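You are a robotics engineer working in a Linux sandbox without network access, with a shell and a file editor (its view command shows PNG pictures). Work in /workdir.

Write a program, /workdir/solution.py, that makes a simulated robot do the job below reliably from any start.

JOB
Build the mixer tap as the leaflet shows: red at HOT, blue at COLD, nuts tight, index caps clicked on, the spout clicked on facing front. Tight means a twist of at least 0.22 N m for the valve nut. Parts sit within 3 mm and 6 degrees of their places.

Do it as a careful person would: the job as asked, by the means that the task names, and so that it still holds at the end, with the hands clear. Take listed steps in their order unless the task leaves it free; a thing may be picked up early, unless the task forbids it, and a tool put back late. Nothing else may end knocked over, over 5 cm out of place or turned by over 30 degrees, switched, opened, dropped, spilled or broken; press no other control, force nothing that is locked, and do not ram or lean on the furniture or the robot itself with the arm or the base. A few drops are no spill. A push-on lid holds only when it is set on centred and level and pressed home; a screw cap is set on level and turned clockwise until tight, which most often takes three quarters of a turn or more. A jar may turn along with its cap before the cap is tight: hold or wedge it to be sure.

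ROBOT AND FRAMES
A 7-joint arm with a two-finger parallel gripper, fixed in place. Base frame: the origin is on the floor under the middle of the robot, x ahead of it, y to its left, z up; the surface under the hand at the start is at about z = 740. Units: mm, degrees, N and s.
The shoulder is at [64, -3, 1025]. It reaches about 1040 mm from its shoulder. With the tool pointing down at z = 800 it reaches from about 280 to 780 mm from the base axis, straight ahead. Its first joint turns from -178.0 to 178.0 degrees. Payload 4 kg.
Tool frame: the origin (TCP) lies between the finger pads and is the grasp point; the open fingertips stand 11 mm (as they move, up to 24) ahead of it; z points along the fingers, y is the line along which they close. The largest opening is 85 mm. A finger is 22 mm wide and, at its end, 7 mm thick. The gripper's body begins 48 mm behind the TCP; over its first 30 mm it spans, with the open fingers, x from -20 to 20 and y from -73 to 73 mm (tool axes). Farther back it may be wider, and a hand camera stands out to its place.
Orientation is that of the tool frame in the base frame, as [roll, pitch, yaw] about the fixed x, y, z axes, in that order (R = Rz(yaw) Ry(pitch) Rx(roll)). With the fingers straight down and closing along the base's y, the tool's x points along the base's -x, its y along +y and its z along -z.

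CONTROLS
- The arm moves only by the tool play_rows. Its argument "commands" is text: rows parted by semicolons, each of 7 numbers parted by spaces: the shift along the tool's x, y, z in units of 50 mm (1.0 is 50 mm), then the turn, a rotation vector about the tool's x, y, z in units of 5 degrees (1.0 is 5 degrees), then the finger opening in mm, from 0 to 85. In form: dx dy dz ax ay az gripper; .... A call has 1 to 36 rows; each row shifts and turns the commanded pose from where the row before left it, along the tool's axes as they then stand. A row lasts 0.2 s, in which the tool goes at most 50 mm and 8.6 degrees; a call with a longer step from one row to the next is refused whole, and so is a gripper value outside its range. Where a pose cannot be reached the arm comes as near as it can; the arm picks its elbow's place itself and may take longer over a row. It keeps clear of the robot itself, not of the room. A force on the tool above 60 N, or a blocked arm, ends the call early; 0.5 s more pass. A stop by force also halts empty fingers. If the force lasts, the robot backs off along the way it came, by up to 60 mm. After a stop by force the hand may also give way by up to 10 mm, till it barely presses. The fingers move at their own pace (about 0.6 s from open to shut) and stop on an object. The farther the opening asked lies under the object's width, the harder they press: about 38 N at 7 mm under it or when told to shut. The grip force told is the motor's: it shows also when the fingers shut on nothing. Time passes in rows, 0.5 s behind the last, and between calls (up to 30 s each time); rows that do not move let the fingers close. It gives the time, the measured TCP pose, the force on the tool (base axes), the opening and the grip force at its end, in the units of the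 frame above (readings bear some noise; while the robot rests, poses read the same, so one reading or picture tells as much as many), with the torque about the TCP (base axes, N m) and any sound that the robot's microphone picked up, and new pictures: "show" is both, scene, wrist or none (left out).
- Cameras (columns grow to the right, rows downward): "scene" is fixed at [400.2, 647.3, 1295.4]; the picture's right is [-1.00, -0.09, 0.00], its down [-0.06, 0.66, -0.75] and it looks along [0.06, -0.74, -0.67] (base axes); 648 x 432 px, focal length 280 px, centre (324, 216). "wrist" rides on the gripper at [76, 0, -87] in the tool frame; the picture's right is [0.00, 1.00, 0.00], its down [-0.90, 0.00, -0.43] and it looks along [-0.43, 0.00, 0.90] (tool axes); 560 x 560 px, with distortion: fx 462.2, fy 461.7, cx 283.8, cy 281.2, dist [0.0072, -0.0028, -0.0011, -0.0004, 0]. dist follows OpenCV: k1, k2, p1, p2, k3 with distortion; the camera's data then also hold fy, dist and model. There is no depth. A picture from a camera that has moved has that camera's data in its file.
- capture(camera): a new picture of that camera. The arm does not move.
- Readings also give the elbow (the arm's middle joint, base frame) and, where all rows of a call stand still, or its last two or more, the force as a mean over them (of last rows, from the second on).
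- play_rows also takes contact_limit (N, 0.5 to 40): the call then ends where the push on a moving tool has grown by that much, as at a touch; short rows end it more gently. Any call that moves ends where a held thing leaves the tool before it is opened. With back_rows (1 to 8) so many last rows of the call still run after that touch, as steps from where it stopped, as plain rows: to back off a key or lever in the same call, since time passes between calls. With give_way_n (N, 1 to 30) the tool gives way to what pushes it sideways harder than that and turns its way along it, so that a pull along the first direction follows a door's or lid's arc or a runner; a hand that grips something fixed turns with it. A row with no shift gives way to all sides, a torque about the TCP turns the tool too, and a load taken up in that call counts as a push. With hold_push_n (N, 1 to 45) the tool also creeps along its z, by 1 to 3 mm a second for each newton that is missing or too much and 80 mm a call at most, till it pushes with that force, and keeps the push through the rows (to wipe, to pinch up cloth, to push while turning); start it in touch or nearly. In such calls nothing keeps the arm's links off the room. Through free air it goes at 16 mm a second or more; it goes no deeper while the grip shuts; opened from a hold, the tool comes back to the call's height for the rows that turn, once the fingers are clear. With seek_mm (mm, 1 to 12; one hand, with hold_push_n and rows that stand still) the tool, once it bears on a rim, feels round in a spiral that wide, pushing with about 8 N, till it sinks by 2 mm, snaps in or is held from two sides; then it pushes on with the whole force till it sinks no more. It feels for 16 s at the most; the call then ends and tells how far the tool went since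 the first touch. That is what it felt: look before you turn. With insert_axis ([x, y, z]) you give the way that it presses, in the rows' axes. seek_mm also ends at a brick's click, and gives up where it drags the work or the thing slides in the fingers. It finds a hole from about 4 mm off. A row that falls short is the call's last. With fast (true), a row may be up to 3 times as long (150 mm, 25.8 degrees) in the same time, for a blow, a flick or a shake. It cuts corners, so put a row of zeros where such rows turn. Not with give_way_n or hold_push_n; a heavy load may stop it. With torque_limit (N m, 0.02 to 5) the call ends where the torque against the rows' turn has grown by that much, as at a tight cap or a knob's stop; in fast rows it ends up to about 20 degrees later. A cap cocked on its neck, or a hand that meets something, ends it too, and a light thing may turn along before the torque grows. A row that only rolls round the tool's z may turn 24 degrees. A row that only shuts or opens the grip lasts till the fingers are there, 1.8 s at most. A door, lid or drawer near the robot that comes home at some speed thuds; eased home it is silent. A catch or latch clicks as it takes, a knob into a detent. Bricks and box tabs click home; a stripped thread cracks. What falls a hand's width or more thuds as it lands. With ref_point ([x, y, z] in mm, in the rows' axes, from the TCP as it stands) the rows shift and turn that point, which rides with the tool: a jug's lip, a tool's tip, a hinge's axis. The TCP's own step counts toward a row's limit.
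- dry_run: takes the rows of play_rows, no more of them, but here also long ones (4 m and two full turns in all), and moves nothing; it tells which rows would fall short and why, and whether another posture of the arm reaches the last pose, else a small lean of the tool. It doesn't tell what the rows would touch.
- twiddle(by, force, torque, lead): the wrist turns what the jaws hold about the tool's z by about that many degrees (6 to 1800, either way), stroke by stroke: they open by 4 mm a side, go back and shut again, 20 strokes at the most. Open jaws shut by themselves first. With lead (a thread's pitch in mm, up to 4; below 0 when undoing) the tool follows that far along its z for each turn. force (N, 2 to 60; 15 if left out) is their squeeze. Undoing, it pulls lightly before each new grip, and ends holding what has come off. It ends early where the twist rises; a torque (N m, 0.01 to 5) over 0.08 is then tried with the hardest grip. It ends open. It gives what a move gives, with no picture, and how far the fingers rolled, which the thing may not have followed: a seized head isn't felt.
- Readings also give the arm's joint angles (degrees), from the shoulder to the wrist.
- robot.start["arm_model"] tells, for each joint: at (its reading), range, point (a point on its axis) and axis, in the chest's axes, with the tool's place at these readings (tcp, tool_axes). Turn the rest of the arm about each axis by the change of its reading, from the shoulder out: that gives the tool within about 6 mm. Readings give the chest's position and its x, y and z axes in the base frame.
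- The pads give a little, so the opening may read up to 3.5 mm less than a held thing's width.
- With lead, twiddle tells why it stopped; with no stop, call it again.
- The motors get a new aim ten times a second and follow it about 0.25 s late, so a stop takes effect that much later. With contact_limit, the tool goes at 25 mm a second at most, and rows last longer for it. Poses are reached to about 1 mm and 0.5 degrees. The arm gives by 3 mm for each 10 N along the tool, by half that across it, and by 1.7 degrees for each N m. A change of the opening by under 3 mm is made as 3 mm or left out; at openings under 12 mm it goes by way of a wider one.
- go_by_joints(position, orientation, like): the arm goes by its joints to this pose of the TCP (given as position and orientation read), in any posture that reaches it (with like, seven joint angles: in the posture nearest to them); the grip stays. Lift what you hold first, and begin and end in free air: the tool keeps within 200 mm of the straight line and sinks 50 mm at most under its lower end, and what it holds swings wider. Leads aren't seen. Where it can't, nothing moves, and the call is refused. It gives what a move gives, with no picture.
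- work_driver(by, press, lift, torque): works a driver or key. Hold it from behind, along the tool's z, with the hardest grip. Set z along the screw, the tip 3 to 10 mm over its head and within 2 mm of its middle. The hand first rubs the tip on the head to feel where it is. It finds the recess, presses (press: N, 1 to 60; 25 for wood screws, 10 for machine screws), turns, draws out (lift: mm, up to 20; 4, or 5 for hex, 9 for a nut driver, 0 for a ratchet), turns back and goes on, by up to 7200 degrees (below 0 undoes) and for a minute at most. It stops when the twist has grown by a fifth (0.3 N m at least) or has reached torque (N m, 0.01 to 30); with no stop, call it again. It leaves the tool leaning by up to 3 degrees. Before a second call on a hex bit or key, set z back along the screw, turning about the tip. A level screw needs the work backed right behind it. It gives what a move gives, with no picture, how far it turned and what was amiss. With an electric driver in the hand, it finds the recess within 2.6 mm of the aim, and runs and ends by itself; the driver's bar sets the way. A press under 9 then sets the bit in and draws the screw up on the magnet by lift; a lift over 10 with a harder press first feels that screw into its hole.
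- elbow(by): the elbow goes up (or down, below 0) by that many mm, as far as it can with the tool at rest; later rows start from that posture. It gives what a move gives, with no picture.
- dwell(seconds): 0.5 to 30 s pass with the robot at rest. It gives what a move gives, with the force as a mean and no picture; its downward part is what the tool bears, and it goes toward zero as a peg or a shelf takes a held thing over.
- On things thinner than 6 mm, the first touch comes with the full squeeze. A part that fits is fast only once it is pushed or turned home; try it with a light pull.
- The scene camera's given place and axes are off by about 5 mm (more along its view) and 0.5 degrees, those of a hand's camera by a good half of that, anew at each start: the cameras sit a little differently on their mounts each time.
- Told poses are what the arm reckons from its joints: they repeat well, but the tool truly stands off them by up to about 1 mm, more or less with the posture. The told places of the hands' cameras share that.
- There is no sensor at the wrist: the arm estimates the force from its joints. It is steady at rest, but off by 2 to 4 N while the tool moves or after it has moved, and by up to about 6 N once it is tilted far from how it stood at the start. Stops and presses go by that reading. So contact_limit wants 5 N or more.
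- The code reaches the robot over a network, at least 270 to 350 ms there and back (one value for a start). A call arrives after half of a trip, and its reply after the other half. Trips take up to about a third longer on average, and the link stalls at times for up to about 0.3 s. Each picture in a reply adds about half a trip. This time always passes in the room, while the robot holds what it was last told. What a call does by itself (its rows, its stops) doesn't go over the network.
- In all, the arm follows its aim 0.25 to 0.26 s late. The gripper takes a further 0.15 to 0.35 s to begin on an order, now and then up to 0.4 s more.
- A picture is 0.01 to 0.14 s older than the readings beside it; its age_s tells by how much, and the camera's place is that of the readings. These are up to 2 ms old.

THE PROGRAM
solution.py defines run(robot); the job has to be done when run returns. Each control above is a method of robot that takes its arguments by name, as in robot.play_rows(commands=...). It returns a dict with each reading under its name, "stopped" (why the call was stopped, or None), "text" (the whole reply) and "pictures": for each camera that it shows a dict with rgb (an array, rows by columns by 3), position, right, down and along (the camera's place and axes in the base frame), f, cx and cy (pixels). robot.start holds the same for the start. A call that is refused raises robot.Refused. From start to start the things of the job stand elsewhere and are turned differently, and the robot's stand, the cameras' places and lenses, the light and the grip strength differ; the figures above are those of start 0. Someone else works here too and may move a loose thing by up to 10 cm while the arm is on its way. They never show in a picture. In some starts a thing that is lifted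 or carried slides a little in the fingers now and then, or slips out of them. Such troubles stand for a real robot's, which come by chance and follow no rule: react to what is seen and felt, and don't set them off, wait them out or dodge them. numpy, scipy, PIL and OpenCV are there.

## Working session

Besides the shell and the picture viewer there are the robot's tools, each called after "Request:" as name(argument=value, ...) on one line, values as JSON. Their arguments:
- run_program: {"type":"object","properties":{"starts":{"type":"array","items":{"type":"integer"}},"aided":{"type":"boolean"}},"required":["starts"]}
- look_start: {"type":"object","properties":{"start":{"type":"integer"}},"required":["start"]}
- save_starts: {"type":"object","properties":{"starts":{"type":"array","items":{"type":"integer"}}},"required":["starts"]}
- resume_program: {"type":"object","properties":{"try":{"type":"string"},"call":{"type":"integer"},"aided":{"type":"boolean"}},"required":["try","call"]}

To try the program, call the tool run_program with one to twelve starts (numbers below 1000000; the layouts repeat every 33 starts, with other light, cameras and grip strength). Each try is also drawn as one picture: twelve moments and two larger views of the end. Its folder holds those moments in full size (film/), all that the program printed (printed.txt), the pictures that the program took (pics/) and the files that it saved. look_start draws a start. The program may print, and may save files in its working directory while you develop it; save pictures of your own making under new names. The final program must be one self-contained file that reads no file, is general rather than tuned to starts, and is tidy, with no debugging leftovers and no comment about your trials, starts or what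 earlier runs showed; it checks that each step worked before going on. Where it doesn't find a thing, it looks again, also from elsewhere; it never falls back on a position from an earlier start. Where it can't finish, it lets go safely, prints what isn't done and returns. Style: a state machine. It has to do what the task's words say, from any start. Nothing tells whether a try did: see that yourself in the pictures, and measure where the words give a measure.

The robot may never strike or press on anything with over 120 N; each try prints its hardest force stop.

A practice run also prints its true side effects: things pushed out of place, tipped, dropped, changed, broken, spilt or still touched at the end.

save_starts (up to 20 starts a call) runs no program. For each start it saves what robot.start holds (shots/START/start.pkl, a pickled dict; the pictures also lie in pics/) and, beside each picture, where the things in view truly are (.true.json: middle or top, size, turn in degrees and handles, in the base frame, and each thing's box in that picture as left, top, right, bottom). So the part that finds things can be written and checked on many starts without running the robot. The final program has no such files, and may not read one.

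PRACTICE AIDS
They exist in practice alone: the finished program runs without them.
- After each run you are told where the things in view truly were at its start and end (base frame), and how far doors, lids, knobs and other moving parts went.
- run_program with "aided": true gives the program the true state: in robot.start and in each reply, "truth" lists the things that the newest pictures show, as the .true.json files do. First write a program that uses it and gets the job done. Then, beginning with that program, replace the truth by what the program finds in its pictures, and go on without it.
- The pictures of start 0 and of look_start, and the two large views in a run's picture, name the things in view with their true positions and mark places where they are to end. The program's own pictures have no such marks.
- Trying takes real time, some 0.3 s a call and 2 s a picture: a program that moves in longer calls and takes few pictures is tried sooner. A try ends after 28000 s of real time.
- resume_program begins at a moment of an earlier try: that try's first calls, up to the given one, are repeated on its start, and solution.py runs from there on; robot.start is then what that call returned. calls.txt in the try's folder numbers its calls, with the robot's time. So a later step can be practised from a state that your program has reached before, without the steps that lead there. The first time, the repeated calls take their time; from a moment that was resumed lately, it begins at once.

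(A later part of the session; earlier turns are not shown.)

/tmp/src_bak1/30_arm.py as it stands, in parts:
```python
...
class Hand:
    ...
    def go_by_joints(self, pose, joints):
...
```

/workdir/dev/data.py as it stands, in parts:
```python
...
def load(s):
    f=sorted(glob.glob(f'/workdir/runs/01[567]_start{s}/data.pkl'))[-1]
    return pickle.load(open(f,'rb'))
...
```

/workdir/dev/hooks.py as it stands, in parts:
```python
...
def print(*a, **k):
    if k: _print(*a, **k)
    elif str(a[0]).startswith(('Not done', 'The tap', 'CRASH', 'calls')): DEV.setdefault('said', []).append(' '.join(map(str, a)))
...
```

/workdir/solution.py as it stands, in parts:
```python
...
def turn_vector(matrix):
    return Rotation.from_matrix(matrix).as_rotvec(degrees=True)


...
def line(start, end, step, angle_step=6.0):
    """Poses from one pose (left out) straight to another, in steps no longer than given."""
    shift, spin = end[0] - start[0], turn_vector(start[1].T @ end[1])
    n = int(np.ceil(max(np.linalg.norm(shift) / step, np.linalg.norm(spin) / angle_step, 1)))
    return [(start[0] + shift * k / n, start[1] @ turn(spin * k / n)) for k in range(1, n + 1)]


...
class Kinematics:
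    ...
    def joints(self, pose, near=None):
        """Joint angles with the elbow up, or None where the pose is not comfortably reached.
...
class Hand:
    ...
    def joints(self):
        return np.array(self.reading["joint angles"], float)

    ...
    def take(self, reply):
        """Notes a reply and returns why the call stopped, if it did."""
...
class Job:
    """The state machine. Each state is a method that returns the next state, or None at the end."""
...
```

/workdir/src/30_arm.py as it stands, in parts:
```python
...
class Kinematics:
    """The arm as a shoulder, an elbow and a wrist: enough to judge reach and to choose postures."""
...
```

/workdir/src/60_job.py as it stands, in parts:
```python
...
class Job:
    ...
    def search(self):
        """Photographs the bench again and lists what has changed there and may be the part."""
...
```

```bash
cd /workdir && cat dev/lib.py | head -40; cat > dev/t21.py <<'EOF'
import re, glob, pickle, sys
import numpy as np
sys.path.insert(0,'/workdir')
exec(open('/workdir/dev/lib.py').read())
start = pickle.load(open(sorted(glob.glob('/workdir/shots/*/start.pkl'))[0],'rb'))
arm = Kinematics(start)
print(arm.shoulder, arm.upper, arm.fore, arm.hand)
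rows=[]
for f in sorted(glob.glob('/workdir/runs/0[23]*/log.txt')):
    L=open(f).read().split('\n')
    for i,l in enumerate(L):
        m=re.search(r'#\d+ (go_b|play) .*? at (\[.*?\]) (\[.*?\])',l)
        if not m: continue
        ref = L[i-1].startswith('REFUSED')
        body = 'body' in l
        if m.group(1)=='play' and not ref and not body: continue
        p=np.array(eval(m.group(2))); R=Rotation.from_euler('xyz',eval(m.group(3)),degrees=True).as_matrix()
        w=p-arm.hand*R[:,2]-arm.shoulder
        span=np.linalg.norm(w); q4=np.degrees(np.arccos(np.clip((span**2-arm.upper**2-arm.fore**2)/(2*arm.upper*arm.fore),-1,1)))
        rows.append((f.split('/')[-2],ref,body,np.hypot(*w[:2]),w[2],q4,p,eval(m.group(3))))
ok=[r for r in rows if not r[1] and not r[2]]
print(len(ok))
print('accepted, nearest')
seen=set()
for r in sorted(ok,key=lambda r:r[3]):
    k=(round(r[3]/8),round(r[4]/15))
    if k in seen: continue
    seen.add(k); print(r[0],'r %.0f z %.0f q4 %.0f'%r[3:6],r[6],r[7])
    if len(seen)>25: break
print('refused')
seen=set()
for r in rows:
    if r[1] or r[2]:
        k=(round(r[3]/8),round(r[4]/15),r[2])
        if k in seen: continue
        seen.add(k); print(r[0],r[1],r[2],'r %.0f z %.0f q4 %.0f'%r[3:6],r[6],r[7])
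EOF
export OMP_NUM_THREADS=1 OPENBLAS_NUM_THREADS=1; python dev/t21.py
```

```text
import sys,glob,pickle,time
exec(''.join(open(f).read() for f in sorted(glob.glob('/workdir/src/[1-5]*.py'))))
def shots(run):
    S=pickle.load(open(glob.glob(f'/workdir/runs/{run}*/shots.pkl')[0],'rb'))
    for x in S: x['pic']['rgb']=cv2.imdecode(x['pic']['rgb'],1)
    return S
def mk(x): return View(x['pic'],x['pose'],x['gap'],x['mount'])
def sheet(ims,name,cols=4,size=None):
    ims=[cv2.resize(i,(size,size),interpolation=cv2.INTER_AREA) if size else i for i in ims]
    while len(ims)%cols: ims.append(ims[0]*0)
    cv2.imwrite(f'/workdir/view/{name}.png',np.vstack([np.hstack(ims[k:k+cols]) for k in range(0,len(ims),cols)])[...,::-1])
KINDS={k.name:k for k in SMALL_KINDS+[SPOUT]}
def cases(runs=('023_start76','023_start78','023_start83','023_start84','023_start85','023_start86','023_start87')):
    out=[]
    for r in runs:
        last=None
        for x in shots(r):
            if isinstance(x['state'],tuple):
                if last!=x['state']: out.append(dict(run=r,kind=KINDS[x['state'][1]],t=x['state'][2],shots=[]))
                last=x['state']; out[-1]['shots'].append(x)
    return out
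def draw(x,kind,place,axes,size=140,h=62):
    v=mk(x); T=np.array(outline(kind),float); eye=(v.position-place)@axes; rays=T[:,:3]-eye
    P=T[:,:3]+T[:,13:14]*unit(np.cross(T[:,3:6],rays)); vis=np.maximum(T[:,6:9]@unit(eye),T[:,9:12]@unit(eye))>T[:,12]
    px=v.project(P@axes.T+place); c=px.mean(0)
    if kind is SPOUT: h=170
    k=size/(2*h); im=cv2.warpAffine(x['pic']['rgb'],np.array([[k,0,size/2-k*c[0]],[0,k,size/2-k*c[1]]]),(size,size),flags=cv2.INTER_CUBIC)
    for q in ((px-c)*k+size/2)[vis&(T[:,14]==0)]: cv2.circle(im,tuple(np.round(q*16).astype(int).tolist()),10,(0,255,0),-1,cv2.LINE_AA,4)
    return im
[ 6.0100e+01 -2.0000e-01  1.0249e+03] 420.7599553189442 314.46475160182905 309.50066235793423
13649
accepted, nearest
023_start76 r 128 z 281 q4 133 [ 400.7   16.8 1081.4] [-179.8, -43.6, 2.8]
029_start111 r 133 z 285 q4 132 [ 381.2   15.5 1064.6] [-180.0, -37.5, 2.6]
027_start118 r 140 z 280 q4 132 [ 409.5   50.8 1080.8] [-180.0, -43.5, 8.5]
025_start97 r 148 z 277 q4 132 [ 338.8  128.4 1037.5] [-179.7, -31.2, 19.6]
033_start130 r 149 z 270 q4 133 [ 410.   -19.8 1059.4] [179.9, -40.5, -3.2]
025_start97 r 154 z 284 q4 130 [ 330.5  133.1 1037.2] [179.9, -28.5, 27.8]
032_start128 r 156 z 270 q4 132 [ 412.6   51.  1059.1] [-180.0, -40.3, 8.4]
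027_start118 r 158 z 334 q4 122 [ 345.6  -50.1 1078.8] [-179.7, -25.3, -9.9]
033_start133 r 172 z 271 q4 131 [ 431.6   15.3 1060.1] [179.8, -40.3, 2.5]
021_start67 r 172 z 271 q4 131 [ 432.2   15.1 1059.5] [179.9, -40.3, 2.6]
029_start112 r 177 z 251 q4 133 [ 411.9 -170.6 1051.7] [179.9, -43.6, -25.7]
032_start145 r 178 z 285 q4 128 [ 427.3    8.7 1064.6] [179.8, -37.7, 1.5]
031_start129 r 180 z 270 q4 130 [ 419.  -128.3 1059.3] [-179.9, -40.5, -19.7]
027_start117 r 181 z 280 q4 128 [ 454.3  -24.1 1081.2] [-179.9, -43.7, -3.4]
033_start131 r 184 z 251 q4 133 [-112.8 -358.7 1052.9] [-179.8, -43.8, -115.6]
022_start71 r 188 z 332 q4 120 [ 381.3   -5.8 1078.1] [-179.9, -25.6, -0.8]
031_start122 r 188 z 281 q4 128 [ 457.8   49.7 1081.2] [179.9, -43.4, 7.1]
032_start126 r 192 z 252 q4 132 [ 414.3  197.1 1052.8] [179.9, -43.6, 28.9]
027_start118 r 193 z 334 q4 119 [ 349.   150.2 1079.3] [179.9, -25.4, 27.6]
032_start157 r 196 z 270 q4 129 [ 456.5   14.1 1059.3] [179.6, -40.5, 1.9]
032_start157 r 196 z 270 q4 128 [ 456.9   13.4 1059.6] [-180.0, -40.5, 1.9]
033_start131 r 196 z 254 q4 131 [ 247.8 -362.8 1053.3] [179.6, -43.2, -62.3]
023_start85 r 196 z 333 q4 119 [ 388.7  -37.  1078.8] [-180.0, -25.7, -6.4]
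022_start78 r 197 z 287 q4 126 [ 433.   165.6 1085.7] [179.3, -43.1, 25.1]
031_start120 r 204 z 281 q4 126 [ 465.4   94.7 1080.6] [-179.6, -43.3, 13.0]
030_start124 r 204 z 270 q4 128 [ 465.5   13.5 1059.6] [179.9, -40.6, 2.0]
refused
020_start67 True False r 356 z 332 q4 98 [-136.9  447.  1077.7] [179.8, -25.4, 113.9]
020_start67 True False r 516 z 334 q4 67 [-201.8  592.  1078.6] [179.6, -25.2, 113.7]
022_start76 True False r 203 z 281 q4 126 [ 298.2 -340.8 1081.2] [-179.9, -43.5, -55.1]
022_start76 True True r 204 z 282 q4 126 [ -20.1  408.  1081.3] [-179.8, -43.3, 100.8]
022_start76 True False r 341 z 282 q4 108 [ 120.7  549.7 1082. ] [-179.7, -43.4, 83.3]
022_start78 True False r 205 z 283 q4 126 [ -22.1  408.6 1081.8] [-180.0, -43.2, 101.5]
022_start81 True False r 260 z 316 q4 114 [ 444.2 -182.5 1079. ] [-157.4, -23.6, -69.5]
023_start76 True False r 205 z 333 q4 118 [ 388.4  -83.1 1078.9] [-179.6, -25.5, -14.3]
024_start88 True False r 332 z 44 q4 128 [464.1 145.2 870.3] [-173.1, -49.7, 61.0]
024_start89 True False r 469 z 70 q4 101 [473.7  76.7 854.7] [-179.8, 39.2, -77.5]
024_start90 True False r 530 z 35 q4 89 [582.1 265.6 863.3] [130.9, 14.3, 64.3]
024_start90 True False r 422 z 121 q4 108 [ 675.  -105.9  917.4] [-175.8, -42.2, -4.1]
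025_start92 True False r 537 z -1 q4 87 [736.1 109.9 855.8] [-179.9, -57.0, -36.7]
025_start92 True False r 542 z 50 q4 86 [ 750.  -363.4  876.5] [155.3, -45.2, 5.3]
025_start94 True False r 339 z 53 q4 127 [451.5 170.  896. ] [150.5, -47.4, 8.6]
025_start94 True False r 484 z 1 q4 99 [572.  372.9 885.8] [-179.3, -63.0, -10.7]
025_start94 True False r 648 z 105 q4 54 [614.4 -31.8 932.5] [-130.1, 7.4, 2.6]
025_start95 True False r 643 z 123 q4 55 [612.5 -36.2 945. ] [-131.1, 3.9, 4.6]
025_start96 True False r 329 z 50 q4 129 [ 416.  -233.6  883.7] [-170.8, -51.3, 5.5]
025_start97 True False r 602 z -14 q4 71 [ 776.8 -257.1  870.4] [-179.3, -63.1, 25.3]
027_start115 True False r 481 z 1 q4 100 [620.8 291.4 885. ] [179.6, -62.9, -17.7]
027_start115 True False r 378 z 30 q4 120 [ 528.9 -200.   915. ] [179.4, -63.1, 24.3]
027_start118 True False r 346 z 47 q4 126 [ 444.3 -234.2  885.3] [-172.4, -52.6, 8.8]
027_start118 True False r 442 z 14 q4 108 [559.  295.3 870.3] [179.8, -56.9, -15.4]
027_start119 True False r 488 z -16 q4 98 [510.5 450.4 869.5] [179.9, -63.2, 91.2]
027_start98 True False r 195 z 281 q4 127 [  69.7 -407.6 1080.9] [179.9, -43.4, -88.6]
028_start100 True False r 320 z 59 q4 130 [ 413.2 -241.8  854.7] [-180.0, -42.1, 11.5]
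028_start99 True False r 253 z 306 q4 117 [ 420.7 -222.8 1072.2] [-159.2, -26.8, -69.5]
028_start99 True False r 649 z 143 q4 51 [679.8 369.7 867.2] [167.2, 4.8, 146.7]
028_start99 True False r 712 z 140 q4 18 [603.  394.1 945. ] [-179.7, -44.7, 127.5]
029_start153 True False r 183 z 270 q4 130 [ 421.1 -131.5 1059.1] [179.8, -40.5, -19.8]
030_start120 True False r 337 z 80 q4 126 [ 484.9 -153.3  929. ] [-157.6, -52.1, 0.2]
030_start120 True False r 360 z 36 q4 123 [468.9 277.6 899.9] [177.3, -58.6, 82.5]
030_start121 True False r 427 z 77 q4 109 [ 617.1 -259.6  857.3] [147.1, 19.7, 98.9]
030_start121 True False r 564 z 55 q4 80 [ 533.  -165.2  851.3] [-139.1, 11.9, -26.0]
030_start121 True False r 632 z 159 q4 56 [573.3 -85.6 983. ] [131.0, 9.0, -19.1]
030_start123 True False r 195 z 252 q4 131 [ 414.  -203.1 1053.1] [-179.9, -43.6, -29.6]
030_start123 True False r 532 z 63 q4 88 [591.9 162.  872.2] [134.1, 0.6, 35.4]
030_start124 True False r 408 z 58 q4 114 [ 537.5 -219.4  910.1] [-161.9, -54.1, 2.9]
030_start124 True False r 639 z 167 q4 53 [ 601.7 -104.6  990.1] [131.7, 11.7, -11.7]
031_start120 True False r 436 z 122 q4 105 [700.9 -30.5 915.7] [179.3, -41.6, 0.7]
031_start122 True False r 364 z 61 q4 122 [ 495.3 -235.2  945.2] [179.9, -63.0, 18.1]
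031_start122 True False r 366 z 25 q4 122 [488.6 255.9 915.6] [-176.4, -64.3, -19.2]
031_start122 True False r 320 z 31 q4 131 [ 494.7 -119.4  930. ] [172.8, -65.7, 37.5]
031_start127 True False r 178 z 269 q4 130 [ 417.4 -127.4 1058.9] [-179.9, -40.5, -19.5]
031_start127 True False r 359 z 22 q4 124 [ 492.2 -235.8  900.2] [176.7, -61.6, 20.8]
031_start127 True False r 630 z 143 q4 58 [599.3 -16.3 992.5] [130.7, 29.6, 12.8]
031_start129 True False r 363 z 80 q4 121 [ 449.7 -274.9  885.1] [179.9, -44.8, 11.5]
032_start126 True False r 630 z 13 q4 63 [ 584.7 -214.3  869.4] [-179.7, -57.0, 69.0]
032_start126 True False r 380 z 124 q4 116 [641.5 -22.1 915.2] [-177.6, -40.9, -1.5]
032_start126 True False r 599 z 138 q4 67 [565.7 -58.9 974.7] [-129.2, 16.3, -10.4]
032_start128 True False r 336 z 139 q4 123 [463.3 191.  944. ] [179.8, -44.8, 72.3]
032_start128 True False r 334 z 100 q4 126 [459.9 211.7 929.9] [179.9, -50.9, -17.9]
032_start128 True False r 366 z 80 q4 121 [ 460.  -273.1  885.3] [179.6, -44.9, 11.9]
032_start129 True False r 365 z 94 q4 120 [ 451.  -275.2  900.2] [-180.0, -45.0, 11.6]
032_start129 True False r 363 z 110 q4 120 [ 449.5 -274.5  915.1] [-179.9, -44.8, 11.3]
032_start129 True False r 355 z 56 q4 124 [ 452.8 -274.5  900. ] [180.0, -54.3, 11.4]
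032_start145 True False r 356 z 22 q4 124 [536.2  81.2 865.6] [-161.0, -51.7, -59.6]
032_start145 True False r 356 z 123 q4 120 [ 459.1 -251.4  930.3] [-179.9, -45.2, 13.6]
032_start145 True False r 351 z 101 q4 123 [ 459.  -251.5  931.2] [-179.8, -51.1, 13.7]
032_start145 True False r 368 z 100 q4 120 [ 457.8 -291.2  929.7] [179.9, -51.0, 9.8]
032_start157 True False r 362 z 3 q4 123 [ 510.5 -202.7  867.3] [167.8, -57.9, 35.7]
032_start157 True False r 364 z 58 q4 122 [ 509.  -205.   914.9] [179.6, -57.1, 21.9]
032_start157 True False r 370 z 129 q4 118 [476.7 267.  960.2] [-179.9, -51.2, 78.4]
033_start130 True False r 357 z 40 q4 124 [ 452.5 -292.8  930.3] [176.7, -64.1, 12.8]
033_start130 True False r 373 z 46 q4 121 [459.6 311.2 930.1] [180.0, -63.0, -8.2]
033_start130 True True r 189 z 253 q4 132 [ 414.7 -188.5 1052.9] [179.7, -43.4, -27.7]
033_start131 True False r 162 z 269 q4 132 [  66.  -363.1 1058.5] [179.9, -40.6, -89.0]
033_start131 True False r 429 z 61 q4 110 [ 243.4 -572.9  855.1] [154.7, -34.6, -60.0]
033_start132 True False r 350 z 69 q4 124 [ 492.5 -196.6  930.2] [-179.7, -58.1, 21.7]
033_start133 True False r 155 z 270 q4 133 [ 376.5 -163.4 1059.3] [179.6, -40.4, -26.9]
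033_start138 True False r 350 z 88 q4 123 [ 305.5 -403.9  945. ] [179.7, -57.1, -105.1]
033_start138 True False r 316 z 80 q4 130 [ 167.5 -413.7  930.2] [-177.7, -55.5, -30.8]
033_start138 True False r 349 z 135 q4 121 [ 284. -417. 1005.] [-179.7, -59.9, -15.3]
033_start138 True False r 682 z 149 q4 37 [  -2.1 -570.2  969.6] [131.6, 6.3, -108.7]
033_start143 True False r 361 z 135 q4 119 [ 466.6  273.3 1004.7] [179.8, -60.0, 80.4]
```

```bash
cd /workdir && grep -n -B4 -A6 "body" runs/033_start130/log.txt | cut -c1-520 | head -50; grep -n "body" runs/022_start76/log.txt | cut -c1-520 | head; cat shots/0/start.pkl >/dev/null; python - <<'EOF'
import pickle,glob
s=pickle.load(open(sorted(glob.glob('/workdir/shots/*/start.pkl'))[0],'rb'))
print(s['arm_model'])
EOF
```

```text
944-REFUSED go_by_joints it found no way there; nothing moved
945-   #722 play t1833  aim [554.5, -203.7, 1036.8] at [411.9, -200.8, 1053.1] [179.7, -43.5, -29.5] F [2.2, -1.1, -0.8] T [0.21, 0.07, 0.15] g 85.1 q3 -6 
946-   #723 capture 158
947-REFUSED go_by_joints it found no way there; nothing moved
948:   #724 play t1835  aim [411.6, -200.7, 1052.5] at [414.7, -188.5, 1052.9] [179.7, -43.4, -27.7] F [0.9, -1.9, -1.6] T [0.17, -0.15, 0.18] g 85.1 q3 -6 out of reach, approached as far as the arm can: row 2 (row 2: the arm would meet the robot's body; short by 13.0 mm and 2.0 degrees)
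949-SETBACK blue index cap cold the arm was stopped on its way
950-COUNT_SETBACK blue index cap cold the arm was stopped on its way
951-WITHDRAW blue index cap cold
952-   #725 play t1836  aim [414.7, -188.5, 1052.9] at [414.8, -188.4, 1052.8] [179.7, -43.4, -27.7] F [0.9, -1.9, -1.6] T [0.18, -0.16, 0.17] g 85.1 q3 -5 
953-SEARCH blue index cap cold
954-   #726 play t1838  aim [414.7, -188.5, 1052.9] at [414.8, -188.5, 1052.8] [179.7, -43.4, -27.7] F [0.8, -1.9, -1.7] T [0.18, -0.15, 0.18] g 85.1 q3 -5 
955:   #727 play t1839 {'contact_limit': 14.0} aim [414.7, -188.5, 1052.9] at [414.8, -188.5, 1052.8] [179.7, -43.4, -27.7] F [0.9, -1.9, -1.6] T [0.18, -0.13, 0.18] g 85.1 q3 -5 out of reach, approached as far as the arm can: row 1 (row 1: the arm would meet the robot's body; short by 9.0 mm and 0.0 degrees)
956-SETBACK blue index cap cold the hand was stopped on its way
957-COUNT_SETBACK blue index cap cold the hand was stopped on its way
958-WITHDRAW blue index cap cold
959-   #728 play t1840  aim [414.8, -188.5, 1052.8] at [414.8, -188.4, 1052.8] [179.7, -43.4, -27.7] F [0.9, -2.0, -1.6] T [0.2, -0.13, 0.18] g 85.1 q3 -5 
960-SEARCH blue index cap cold
961-   #729 play t1841  aim [414.8, -188.5, 1052.8] at [414.8, -188.5, 1052.8] [179.7, -43.4, -27.7] F [1.0, -1.9, -1.6] T [0.17, -0.12, 0.18] g 85.1 q3 -5 
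962:   #730 play t1842 {'contact_limit': 14.0} aim [414.8, -188.5, 1052.8] at [414.8, -188.4, 1052.8] [179.7, -43.4, -27.7] F [0.9, -1.9, -1.5] T [0.16, -0.13, 0.19] g 85.1 q3 -5 out of reach, approached as far as the arm can: row 1 (row 1: the arm would meet the robot's body; short by 9.0 mm and 0.0 degrees)
963-SETBACK blue index cap cold the hand was stopped on its way
964-COUNT_SETBACK blue index cap cold the hand was stopped on its way
965-WITHDRAW blue index cap cold
966-   #731 play t1844  aim [414.8, -188.4, 1052.8] at [414.8, -188.5, 1052.8] [179.7, -43.4, -27.7] F [0.9, -2.0, -1.5] T [0.2, -0.13, 0.19] g 85.1 q3 -5 
967-SEARCH blue index cap cold
968-   #732 play t1845  aim [414.8, -188.4, 1052.8] at [414.8, -188.4, 1052.8] [179.7, -43.4, -27.7] F [1.0, -1.9, -1.6] T [0.17, -0.13, 0.19] g 85.1 q3 -5 
969:   #733 play t1846 {'contact_limit': 14.0} aim [414.8, -188.4, 1052.8] at [414.8, -188.5, 1052.8] [179.7, -43.4, -27.7] F [0.9, -1.9, -1.6] T [0.2, -0.14, 0.19] g 85.1 q3 -5 out of reach, approached as far as the arm can: row 1 (row 1: the arm would meet the robot's body; short by 9.0 mm and 0.0 degrees)
970-SETBACK blue index cap cold the hand was stopped on its way
971-COUNT_SETBACK blue index cap cold the hand was stopped on its way
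972-WITHDRAW blue index cap cold
973-   #734 play t1847  aim [414.8, -188.5, 1052.8] at [414.8, -188.4, 1052.8] [179.7, -43.4, -27.7] F [1.0, -1.9, -1.6] T [0.18, -0.13, 0.18] g 85.1 q3 -5 
974-SEARCH blue index cap cold
975-   #735 play t1848  aim [414.8, -188.5, 1052.8] at [414.8, -188.5, 1052.8] [179.7, -43.4, -27.7] F [1.0, -1.9, -1.6] T [0.16, -0.14, 0.18] g 85.1 q3 -5 
976:   #736 play t1849 {'contact_limit': 14.0} aim [414.8, -188.5, 1052.8] at [414.8, -188.5, 1052.8] [179.7, -43.4, -27.7] F [0.9, -1.9, -1.6] T [0.17, -0.14, 0.2] g 85.1 q3 -5 out of reach, approached as far as the arm can: row 1 (row 1: the arm would meet the robot's body; short by 9.0 mm and 0.0 degrees)
977-SETBACK blue index cap cold the hand was stopped on its way
978-COUNT_SETBACK blue index cap cold the hand was stopped on its way
979-WITHDRAW blue index cap cold
980-   #737 play t1851  aim [414.8, -188.5, 1052.8] at [414.8, -188.5, 1052.8] [179.7, -43.4, -27.7] F [0.9, -2.0, -1.6] T [0.2, -0.13, 0.19] g 85.1 q3 -5 
981-SEARCH blue index cap cold
982-   #738 play t1852  aim [414.8, -188.5, 1052.8] at [414.8, -188.4, 1052.8] [179.7, -43.4, -27.7] F [0.9, -1.9, -1.6] T [0.18, -0.15, 0.18] g 85.1 q3 -5 
983:   #739 play t1853 {'contact_limit': 14.0} aim [414.8, -188.5, 1052.8] at [414.8, -188.4, 1052.8] [179.7, -43.4, -27.7] F [1.0, -1.9, -1.6] T [0.17, -0.12, 0.18] g 85.1 q3 -5 out of reach, approached as far as the arm can: row 1 (row 1: the arm would meet the robot's body; short by 9.0 mm and 0.0 degrees)
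984-SETBACK blue index cap cold the hand was stopped on its way
985-COUNT_SETBACK blue index cap cold the hand was stopped on its way
986-WITHDRAW blue index cap cold
987-   #740 play t1854  aim [414.8, -188.4, 1052.8] at [414.8, -188.4, 1052.8] [179.7, -43.4, -27.7] F [0.9, -1.9, -1.6] T [0.18, -0.13, 0.18] g 85.1 q3 -5 
988-SEARCH blue index cap cold
989-   #741 play t1856  aim [414.8, -188.4, 1052.8] at [414.8, -188.5, 1052.8] [179.7, -43.4, -27.7] F [0.9, -2.0, -1.5] T [0.19, -0.12, 0.18] g 85.1 q3 -5 
990:   #742 play t1857 {'contact_limit': 14.0} aim [414.8, -188.4, 1052.8] at [414.8, -188.5, 1052.8] [179.7, -43.4, -27.7] F [0.9, -2.0, -1.6] T [0.18, -0.13, 0.2] g 85.1 q3 -5 out of reach, approached as far as the arm can: row 1 (row 1: the arm would meet the robot's body; short by 9.0 mm and 0.0 degrees)
991-SETBACK blue index cap cold the hand was stopped on its way
992-COUNT_SETBACK blue index cap cold the hand was stopped on its way
993-WITHDRAW blue index cap cold
38:   #35 play t83  aim [192.0, 394.8, 1081.1] at [-20.1, 408.0, 1081.3] [-179.8, -43.3, 100.8] F [1.6, -0.1, 1.5] T [0.09, 0.14, 0.13] g 85.1 q3 -9 out of reach, approached as far as the arm can: row 11 (row 11: the arm would meet the robot's body; short by 19.0 mm and 3.0 degrees)
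{'at': [55.58, 15.69, 0.01, 84.87, -0.1, 79.41, 124.44], 'range': [[-175.0, 175.0], [-126.0, 126.0], [-175.0, 175.0], [2.0, 145.0], [-175.0, 175.0], [-117.0, 117.0], [-175.0, 175.0]], 'point': [[60.0, 0.0, -128.4], [64.4, -3.0, 0.0], [101.8, 40.3, 202.5], [128.7, 90.8, 405.1], [239.4, 263.4, 366.9], [298.1, 349.4, 347.5], [297.8, 349.7, 180.1]], 'axis': [[0.0, 0.0, 1.0], [-0.8249, 0.5653, 0.0], [-0.1528, -0.223, -0.9628], [-0.8248, 0.5655, -0.0001], [-0.5559, -0.8108, 0.1831], [-0.8246, 0.5658, 0.0016], [0.001, -0.0014, 1.0]], 'slides': [False, False, False, False, False, False, False], 'tcp': [297.7, 349.9, 38.0], 'tool_axes': [[-1.0, 0.0003, 0.001], [0.0003, 1.0, 0.0014], [-0.001, 0.0014, -1.0]]}
```

```bash
cd /workdir && ls runs/033_start130 | head -20; sed -n '720,726p' runs/033_start130/calls.txt | cut -c1-400; sed -n 915,947p runs/033_start130/log.txt | cut -c1-220; grep -n "aim \[411.6, -200.7\|at \[41[12].., -20[01]" runs/033_start130/log.txt | cut -c1-200 | head -20
```

```text
calls.txt
film
film.png
log.txt
pics
printed.txt
shots.pkl
solution.py
720 1828.4 s go_by_joints
721 1828.7 s capture
722 1833.0 s play_rows
723 1833.3 s capture
724 1835.2 s play_rows
725 1836.4 s play_rows
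726 1837.7 s play_rows
   #696 capture 146
COUNT_SETBACK blue index cap cold it was let go
WITHDRAW blue index cap cold
   #697 play t1788  aim [615.5, -215.1, 856.7] at [616.3, -215.0, 857.0] [-172.8, -23.7, -29.7] F [2.0, -2.3, 0.4] T [0.41, 0.2, 0.09] g 33.1 q3 -1 
   #698 play t1790  aim [615.5, -215.1, 856.7] at [595.2, -210.3, 902.0] [-172.8, -23.7, -29.7] F [1.1, -2.2, -0.5] T [0.38, 0.01, 0.07] g 33.1 q3 -0 
SEARCH blue index cap cold
   #699 play t1792  aim [595.2, -210.5, 902.1] at [595.2, -210.3, 901.8] [-172.8, -23.7, -29.7] F [1.2, -2.2, -0.5] T [0.41, -0.03, 0.06] g 85.1 q3 -0 
   #700 go_b t1796  aim [442.2, 283.8, 1078.8] at [441.6, 283.8, 1078.9] [-179.9, -25.5, 36.4] F [1.0, -2.2, -0.6] T [0.37, -0.18, 0.09] g 85.1 q3 -6 
   #701 capture 147
   #702 go_b t1798  aim [437.0, 76.3, 1078.8] at [437.4, 75.8, 1079.1] [-179.8, -25.3, 11.2] F [1.2, -0.2, 0.7] T [0.1, 0.11, 0.0] g 85.1 q3 0 
   #703 capture 148
   #704 go_b t1801  aim [438.5, -127.5, 1078.8] at [438.3, -127.5, 1078.9] [-179.9, -25.4, -18.6] F [1.8, -0.9, -0.6] T [0.19, 0.15, 0.04] g 85.1 q3 2 
   #705 capture 149
   #706 go_b t1804  aim [445.0, -336.8, 1078.8] at [444.3, -336.1, 1079.1] [179.9, -25.4, -41.1] F [-1.1, -0.7, -1.5] T [0.22, -0.38, 0.27] g 85.1 q3 2 
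   #707 capture 150
   #708 go_b t1809  aim [720.8, -342.5, 1078.8] at [720.8, -343.0, 1078.8] [179.9, -25.4, -27.2] F [1.1, 0.8, 0.6] T [-0.07, 0.03, 0.04] g 85.1 q3 -0 
   #709 capture 151
   #710 go_b t1812  aim [717.4, -130.8, 1078.8] at [717.9, -130.4, 1079.0] [-179.8, -25.4, -11.4] F [1.0, -1.1, 1.5] T [0.31, 0.1, 0.19] g 85.1 q3 -1 
   #711 capture 152
   #712 go_b t1815  aim [716.6, 79.3, 1078.8] at [716.7, 79.4, 1079.4] [179.9, -25.4, 6.9] F [-0.2, -2.2, -0.1] T [0.33, -0.2, 0.08] g 85.1 q3 -1 
   #713 capture 153
   #714 go_b t1818  aim [718.6, 290.4, 1078.8] at [718.7, 289.6, 1080.4] [-179.8, -25.2, 23.5] F [0.3, -2.2, -0.2] T [0.37, -0.04, 0.21] g 85.1 q3 -0 
   #715 capture 154
   #716 go_b t1824  aim [549.4, 160.9, 1036.8] at [550.3, 160.6, 1036.8] [-179.9, -49.4, 18.0] F [-0.3, -2.2, -0.9] T [0.28, -0.16, 0.22] g 85.1 q3 -1 
   #717 capture 155
   #718 go_b t1826  aim [541.7, -20.1, 1036.8] at [541.8, -19.8, 1037.5] [180.0, -49.5, -2.5] F [1.1, -2.8, -0.2] T [0.36, 0.07, 0.33] g 85.1 q3 -1 
   #719 capture 156
   #720 go_b t1828  aim [554.5, -203.7, 1036.8] at [554.5, -204.4, 1036.5] [-179.9, -49.2, -22.5] F [1.0, -2.2, -0.2] T [0.27, 0.0, 0.25] g 85.1 q3 -2 
   #721 capture 157
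REFUSED go_by_joints it found no way there; nothing moved
   #722 play t1833  aim [554.5, -203.7, 1036.8] at [411.9, -200.8, 1053.1] [179.7, -43.5, -29.5] F [2.2, -1.1, -0.8] T [0.21, 0.07, 0.15] g 85.1 q3 -6 
   #723 capture 158
REFUSED go_by_joints it found no way there; nothing moved
35:   #32 play t54  aim [554.5, -203.7, 1036.8] at [411.5, -200.9, 1052.5] [-179.8, -43.4, -29.9] F [1.4, -1.0, -1.3] T [0.32, 0.1, 0.02] g 85.1 q3 0 
160:   #128 play t266  aim [554.5, -203.7, 1036.8] at [411.6, -200.5, 1053.0] [-179.9, -43.4, -29.8] F [-0.5, -0.4, -0.2] T [0.24, -0.07, 0.18] g 85.1 q3 -5 
420:   #331 play t830  aim [554.5, -203.7, 1036.8] at [411.3, -200.6, 1052.6] [-179.8, -43.3, -29.6] F [2.1, -1.4, -0.3] T [0.36, 0.24, 0.14] g 84.8 q3 -2 
586:   #468 play t1154  aim [554.5, -203.7, 1036.8] at [411.1, -200.8, 1052.4] [180.0, -43.5, -29.8] F [1.3, -2.7, -0.4] T [0.35, 0.07, 0.32] g 85.1 q3 -5 
945:   #722 play t1833  aim [554.5, -203.7, 1036.8] at [411.9, -200.8, 1053.1] [179.7, -43.5, -29.5] F [2.2, -1.1, -0.8] T [0.21, 0.07, 0.15] g 85.1 q3 -6 
948:   #724 play t1835  aim [411.6, -200.7, 1052.5] at [414.7, -188.5, 1052.9] [179.7, -43.4, -27.7] F [0.9, -1.9, -1.6] T [0.17, -0.15, 0.18] g 85.1 q3 -6 out of reach, approached as far as the arm c
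```

View /workdir/runs/033_start130/film.png

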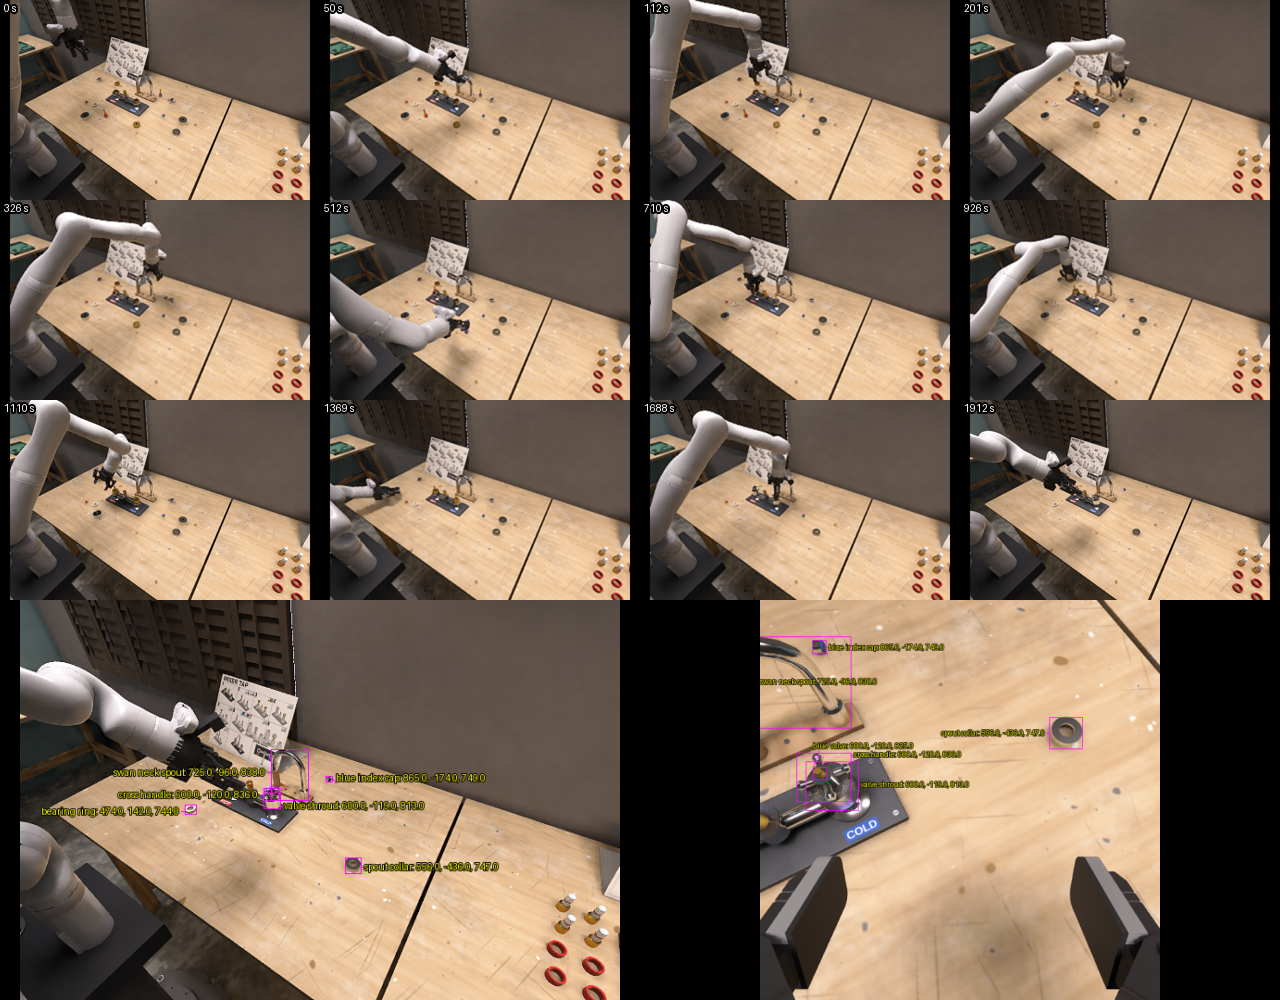

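```bash
cd /workdir && ls runs/033_start130/pics | head -4; for r in 033_start130 022_start76 022_start78 027_start98 033_start131 033_start133 029_start153 030_start123 023_start76 029_start112 031_start129 031_start127 022_start81 028_start99 020_start67 029_start111 025_start97; do f=$(ls runs/$r/pics/*scene.json 2>/dev/null | head -1); echo $r $f $(python -c "
import json,sys
d=json.load(open('$f')); print(d.get('position'))" 2>/dev/null); done; ls shots | head -50; python - <<'EOF'
import pickle,glob
for f in sorted(glob.glob('/workdir/shots/*/start.pkl'),key=lambda f:int(f.split('/')[-2])):
    s=pickle.load(open(f,'rb'))
    print(f.split('/')[-2], s['pictures']['scene']['position'], s['position'], s['chest position'])
EOF
```

```text
000_scene.json
000_scene.png
000_wrist.json
000_wrist.png
033_start130 runs/033_start130/pics/000_scene.json [52.2, -648.5, 1454.9]
022_start76 runs/022_start76/pics/000_scene.json [52.5, -498.2, 1296.0]
022_start78 runs/022_start78/pics/000_scene.json [52.4, -499.0, 1454.9]
027_start98 runs/027_start98/pics/000_scene.json [49.3, -649.9, 1454.2]
033_start131 runs/033_start131/pics/000_scene.json [398.6, -499.0, 1454.6]
033_start133 runs/033_start133/pics/000_scene.json [400.2, -647.2, 1455.1]
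029_start153 runs/029_start153/pics/000_scene.json [221.8, -497.8, 1455.2]
030_start123 runs/030_start123/pics/000_scene.json [50.3, 647.8, 1454.5]
023_start76 runs/023_start76/pics/000_scene.json [52.5, -498.2, 1296.0]
029_start112 runs/029_start112/pics/000_scene.json [221.7, -497.9, 1295.0]
031_start129 runs/031_start129/pics/000_scene.json [222.3, -647.9, 1296.0]
031_start127 runs/031_start127/pics/000_scene.json [50.9, -647.5, 1454.9]
022_start81 runs/022_start81/pics/000_scene.json [219.7, 497.3, 1455.0]
028_start99 runs/028_start99/pics/000_scene.json [51.7, -648.6, 1455.0]
020_start67 runs/020_start67/pics/000_scene.json [51.5, -647.0, 1296.1]
029_start111 runs/029_start111/pics/000_scene.json [51.3, 647.6, 1455.0]
025_start97 runs/025_start97/pics/000_scene.json [53.0, -648.8, 1295.6]
0
1
10
11
12
13
14
15
16
17
18
19
2
20
21
22
23
24
25
26
27
28
29
3
30
31
32
33
34
4
5
6
7
8
9
0 [ 400.2  647.3 1295.4] [297.7, 349.7, 1062.9] [0.1, -0.2, 1024.9]
1 [  52.8 -649.  1455.2] [459.2, -23.9, 1100.6] [0.0, 0.1, 1024.9]
2 [ 400.1 -647.2 1295.6] [459.8, -20.7, 1098.8] [-0.1, -0.0, 1024.7]
3 [ 400.3 -497.5 1454.8] [414.9, 198.3, 1077.9] [0.1, 0.0, 1024.7]
4 [  51.3  646.9 1296. ] [333.8, 174.1, 1138.9] [0.0, 0.0, 1024.7]
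5 [  53.   499.7 1455.5] [447.5, -103.1, 1079.3] [0.0, 0.0, 1024.9]
6 [ 398.7 -649.6 1454.5] [116.4, -357.2, 1103.5] [0.1, 0.1, 1024.8]
7 [ 220.9 -647.5 1455.3] [367.2, 274.0, 1119.7] [-0.1, -0.0, 1024.8]
8 [ 400.7 -497.6 1294.8] [427.4, 170.4, 1125.3] [0.2, 0.0, 1024.9]
9 [ 221.1  497.7 1294.8] [456.8, -74.3, 1035.0] [0.2, -0.0, 1024.7]
10 [ 401.3 -497.7 1295.4] [430.7, 160.7, 1122.1] [-0.1, -0.1, 1024.7]
11 [  64.1  497.2 1290.4] [477.3, 238.5, 1078.3] [0.2, -0.1, 1024.9]
12 [  52.1 -647.9 1455.3] [439.3, -43.3, 1110.3] [-0.1, -0.1, 1024.8]
13 [  52.6  498.9 1455.1] [270.7, -370.9, 1091.1] [0.0, -0.0, 1024.7]
14 [ 222.1 -649.  1454.6] [459.9, -10.4, 1056.0] [0.1, -0.0, 1024.7]
15 [ 401.  -497.5 1294.9] [361.4, 101.6, 1139.6] [0.0, -0.2, 1024.7]
16 [ 401.9  497.9 1295.6] [456.8, -66.5, 1109.6] [-0.0, 0.0, 1024.7]
17 [ 222.1 -498.4 1455.3] [459.6, 23.5, 1118.1] [-0.1, -0.1, 1024.8]
18 [ 400.7 -498.  1454.4] [452.7, -82.0, 1096.8] [-0.1, 0.0, 1024.9]
19 [ 399.8  497.6 1295.2] [458.2, 35.1, 1059.5] [0.1, -0.1, 1025.0]
20 [ 220.8 -647.7 1454.7] [459.3, -10.3, 1075.6] [0.0, -0.1, 1024.9]
21 [ 220.9 -497.7 1454.7] [297.8, 298.0, 1131.0] [0.0, -0.2, 1024.8]
22 [ 222.6  498.8 1455.2] [428.7, -39.9, 1137.4] [-0.0, -0.0, 1024.7]
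23 [ 221.2  647.1 1295.7] [400.2, -316.8, 1131.8] [-0.0, -0.0, 1024.9]
24 [ 224.2  647.5 1453. ] [447.8, -104.7, 1047.9] [0.0, -0.1, 1024.7]
25 [ 400.9 -497.5 1295. ] [335.3, 314.9, 1051.1] [-0.0, -0.1, 1024.8]
26 [  51.1 -497.5 1295.5] [452.0, -84.7, 1059.8] [-0.1, -0.2, 1025.1]
27 [  52.2  647.9 1455.9] [386.9, -218.7, 1139.5] [0.1, 0.0, 1024.9]
28 [  51.5 -647.3 1455.5] [375.4, -23.5, 1135.5] [-0.0, 0.1, 1024.7]
29 [  52.4 -498.4 1295.8] [455.8, 81.5, 1057.1] [-0.1, 0.1, 1024.6]
30 [  51.8 -647.4 1296.2] [392.3, 327.6, 1030.6] [-0.1, -0.0, 1024.7]
31 [ 401.5 -498.  1294.7] [432.5, -155.4, 1119.1] [-0.1, -0.1, 1024.9]
32 [  50.1 -649.1 1454.3] [-42.5, -373.8, 1115.7] [0.1, 0.2, 1024.7]
33 [ 221.3 -647.4 1455.6] [447.8, -104.0, 1114.0] [-0.0, 0.1, 1024.7]
34 [ 221.5  498.2 1454.6] [447.0, -210.3, 1079.4] [0.1, -0.0, 1024.9]
```

```bash
cd /workdir && cat > dev/probe.py <<'EOF'

def run(robot):
    job = Job(robot); arm, hand = job.arm, job.hand
    print(robot.start["pictures"]["scene"]["position"], hand.joints)
    for q2 in (0, -8, -16, -24):
        out = ""
        for q1 in range(-130, 131, 13):
            q = np.array([q1, q2, 0, 110 - q2 * 0.5, 0, 40, 90.0])
            pose = arm.pose(q)
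            mid = arm.pose(np.array([q1, 20, 0, 90, 0, 40, 90.0]))
            path = [hand.aim]
            q0 = hand.joints
            for t in np.linspace(0, 1, 8)[1:]:
                path.append(arm.pose(q0 + t * (np.array([q1, 20, 0, 90, 0, 40, 90.0]) - q0)))
            path += line(mid, pose, 60)
            rows = []
            for (p, r), (position, rotation) in zip(path, path[1:]):
                row = [*(r.T @ (position - p) / 50), *(turn_vector(r.T @ rotation) / 5), 85]
                rows.append(" ".join(f"{v:.4f}" for v in row))
            try:
                text = robot.dry_run(commands=";".join(rows))["text"]
            except robot.Refused as e:
                text = "REF " + str(e)
            out += "B" if "body" in text else "R" if "REF" in text else "s" if "short" in text and "no row" not in text else "."
            if q1 in (-26, 0) and q2 == -16: print(text[:300])
        print(q2, out)
EOF
cat src/[1-6]*.py dev/probe.py > solution.py; python -m py_compile solution.py
```

```text
(no output)
```

Request:
run_program(starts=[130,76])

```text
start 130: the program ran to its end; ended at 29 s after 84 calls; force stops 0; side effects: none; picture: runs/034_start130/film.png
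truly, at the start (base frame, mm): red valve middle [436.0, -3.0, 771.0], turned -169.0 degrees; valve shroud middle [362.0, 97.0, 753.0], turned 71.0 degrees; cross handle middle [696.0, 351.0, 750.0], turned 24.0 degrees; blue valve middle [789.0, -184.0, 771.0], turned -92.0 degrees; valve shroud middle [647.0, -431.0, 753.0], turned -136.0 degrees; cross handle middle [780.0, -282.0, 750.0], turned 93.0 degrees; bearing ring middle [474.0, 142.0, 744.0], turned -43.0 degrees; spout collar middle [556.0, -436.0, 747.0], turned 92.0 degrees; valve nut middle [733.0, 188.0, 748.0], turned -85.0 degrees; red index cap middle [457.0, 211.0, 747.0], turned -95.0 degrees; valve nut middle [481.0, -211.0, 748.0], turned 177.0 degrees; blue index cap middle [629.0, -307.0, 747.0], turned -70.0 degrees; swan neck spout middle [725.0, -96.0, 838.0], turned 180.0 degrees
truly, at the end (base frame, mm): red valve middle [436.0, -3.0, 771.0], turned -169.0 degrees; valve shroud middle [362.0, 97.0, 753.0], turned 71.0 degrees; cross handle middle [696.0, 351.0, 750.0], turned 24.0 degrees; blue valve middle [789.0, -184.0, 771.0], turned -92.0 degrees; valve shroud middle [647.0, -431.0, 753.0], turned -136.0 degrees; cross handle middle [780.0, -282.0, 750.0], turned 93.0 degrees; bearing ring middle [474.0, 142.0, 744.0], turned -43.0 degrees; spout collar middle [556.0, -436.0, 747.0], turned 92.0 degrees; valve nut middle [733.0, 188.0, 748.0], turned -85.0 degrees; red index cap middle [457.0, 211.0, 747.0], turned -95.0 degrees; valve nut middle [481.0, -211.0, 748.0], turned 177.0 degrees; blue index cap middle [629.0, -307.0, 747.0], turned -70.0 degrees; swan neck spout middle [725.0, -96.0, 838.0], turned 180.0 degrees
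[  52.2 -648.5 1454.9] [-32.4  23.6 -67.9  79.1  21.8  91.5 146.9]
0 ....................B
-8 ...................BB
every row is in reach
every row is in reach
-16 ..................BBB
-24 ..................BBB

start 76: the program ran to its end; ended at 31 s after 84 calls; force stops 0; side effects: none; picture: runs/034_start76/film.png
truly, at the start (base frame, mm): red valve middle [678.0, -173.0, 771.0], turned -65.0 degrees; valve shroud middle [443.0, 212.0, 753.0], turned 152.0 degrees; cross handle middle [373.0, 85.0, 750.0], turned 49.0 degrees; blue valve middle [359.0, -42.0, 771.0], turned 120.0 degrees; valve shroud middle [753.0, -340.0, 753.0], turned -156.0 degrees; cross handle middle [651.0, -287.0, 750.0], turned -48.0 degrees; bearing ring middle [604.0, 342.0, 744.0], turned 175.0 degrees; spout collar middle [418.0, -342.0, 747.0], turned 129.0 degrees; valve nut middle [575.0, 234.0, 748.0], turned -165.0 degrees; red index cap middle [501.0, 317.0, 747.0], turned -2.0 degrees; valve nut middle [477.0, -185.0, 748.0], turned -111.0 degrees; blue index cap middle [392.0, -133.0, 747.0], turned -79.0 degrees; swan neck spout middle [675.0, -46.0, 838.0], turned 180.0 degrees; leaflet middle [759.0, 271.0, 873.0], turned -92.0 degrees
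truly, at the end (base frame, mm): red valve middle [678.0, -173.0, 771.0], turned -65.0 degrees; valve shroud middle [443.0, 212.0, 753.0], turned 152.0 degrees; cross handle middle [373.0, 85.0, 750.0], turned 49.0 degrees; blue valve middle [359.0, -42.0, 771.0], turned 120.0 degrees; valve shroud middle [753.0, -340.0, 753.0], turned -156.0 degrees; cross handle middle [651.0, -287.0, 750.0], turned -48.0 degrees; bearing ring middle [604.0, 342.0, 744.0], turned 175.0 degrees; spout collar middle [418.0, -342.0, 747.0], turned 129.0 degrees; valve nut middle [575.0, 234.0, 748.0], turned -165.0 degrees; red index cap middle [501.0, 317.0, 747.0], turned -2.0 degrees; valve nut middle [477.0, -185.0, 748.0], turned -111.0 degrees; blue index cap middle [392.0, -133.0, 747.0], turned -79.0 degrees; swan neck spout middle [675.0, -46.0, 838.0], turned 180.0 degrees; leaflet middle [759.0, 271.0, 873.0], turned -92.0 degrees
[  52.5 -498.2 1296. ] [ 22.3  27.1 -17.7  74.3   8.1  79.9 140.4]
0 .....................
-8 ...................BB
every row is in reach
every row is in reach
-16 ..................BBB
-24 ..................BBB
```

```bash
cd /workdir && cat > dev/probe.py <<'EOF'

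def rows_of(path):
    rows = []
    for (p, r), (position, rotation) in zip(path, path[1:]):
        row = [*(r.T @ (position - p) / 50), *(turn_vector(r.T @ rotation) / 5), 85]
        rows.append(" ".join(f"{v:.4f}" for v in row))
    return ";".join(rows)

def run(robot):
    job = Job(robot); arm, hand = job.arm, job.hand
    def P(p, o): return np.array(p, float), Rotation.from_euler("xyz", o, degrees=True).as_matrix()
    a = P([554.5, -203.7, 1036.8], [180, -49.4, -22.5])
    def go(pose, like=None):
        like = arm.joints(pose) if like is None else like
        try:
            r = robot.go_by_joints(position=pose[0].tolist(), orientation=Rotation.from_matrix(pose[1]).as_euler("xyz", degrees=True).tolist(), like=like.tolist())
            hand.take(r); hand.aim = pose
            return "ok " + str(np.round(hand.joints)) + str(r["elbow"])
        except robot.Refused as e:
            return "REF"
    print(go(a))
    b = P([411.6, -200.7, 1052.5], [180, -43.4, -29.7])
    print(np.round(arm.joints(b)), go(b))
    print(robot.dry_run(commands=rows_of([hand.aim] + line(hand.aim, b, 30)))["text"])
    for q1 in (-60, -45, -30, -15, 0, 15, 30, 45, 60):
        out = ""
        for q2, q4, q6 in ((-11, 132, 16), (-11, 132, 40), (-11, 122, 16), (-5, 132, 16), (0, 132, 16), (-20, 120, 55), (-24, 132, 30), (10, 132, 16)):
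            q = np.array([q1, q2, 0, q4, 0, q6, 180 + 0.0]); q[6] = arm.joints(a)[6]
            m = np.array([q1, 20, 0, 100, 0, 30, q[6]])
            go(arm.pose(m), m)
            out += go(arm.pose(q), q)[0]
        print(q1, out)
EOF
cat src/[1-6]*.py dev/probe.py > solution.py; python -m py_compile solution.py
```

```text
(no output)
```

Request:
run_program(starts=[130])

```text
start 130: the program ran to its end; ended at 327 s after 147 calls; force stops 0; side effects: none; picture: runs/035_start130/film.png
truly, at the start (base frame, mm): red valve middle [436.0, -3.0, 771.0], turned -169.0 degrees; valve shroud middle [362.0, 97.0, 753.0], turned 71.0 degrees; cross handle middle [696.0, 351.0, 750.0], turned 24.0 degrees; blue valve middle [789.0, -184.0, 771.0], turned -92.0 degrees; valve shroud middle [647.0, -431.0, 753.0], turned -136.0 degrees; cross handle middle [780.0, -282.0, 750.0], turned 93.0 degrees; bearing ring middle [474.0, 142.0, 744.0], turned -43.0 degrees; spout collar middle [556.0, -436.0, 747.0], turned 92.0 degrees; valve nut middle [733.0, 188.0, 748.0], turned -85.0 degrees; red index cap middle [457.0, 211.0, 747.0], turned -95.0 degrees; valve nut middle [481.0, -211.0, 748.0], turned 177.0 degrees; blue index cap middle [629.0, -307.0, 747.0], turned -70.0 degrees; swan neck spout middle [725.0, -96.0, 838.0], turned 180.0 degrees
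truly, at the end (base frame, mm): red valve middle [436.0, -3.0, 771.0], turned -169.0 degrees; valve shroud middle [362.0, 97.0, 753.0], turned 71.0 degrees; cross handle middle [696.0, 351.0, 750.0], turned 24.0 degrees; blue valve middle [789.0, -184.0, 771.0], turned -92.0 degrees; valve shroud middle [647.0, -431.0, 753.0], turned -136.0 degrees; cross handle middle [780.0, -282.0, 750.0], turned 93.0 degrees; bearing ring middle [474.0, 142.0, 744.0], turned -43.0 degrees; spout collar middle [556.0, -436.0, 747.0], turned 92.0 degrees; valve nut middle [733.0, 188.0, 748.0], turned -85.0 degrees; red index cap middle [457.0, 211.0, 747.0], turned -95.0 degrees; valve nut middle [481.0, -211.0, 748.0], turned 177.0 degrees; blue index cap middle [629.0, -307.0, 747.0], turned -70.0 degrees; swan neck spout middle [725.0, -96.0, 838.0], turned 180.0 degrees
ok [-23.   8.  -0. 122.  17.   0. -17.][113.0, -27.8, 1441.0]
[-30. -11.   0. 131.   0.  16.  -0.] REF
every row is in reach
-60 RRRooRRo
-45 RRRooRRo
-30 RRRoooRo
-15 oooooooo
0 oooooooo
15 oooooooo
30 oooooooo
45 oooooooo
60 oooooooo
```

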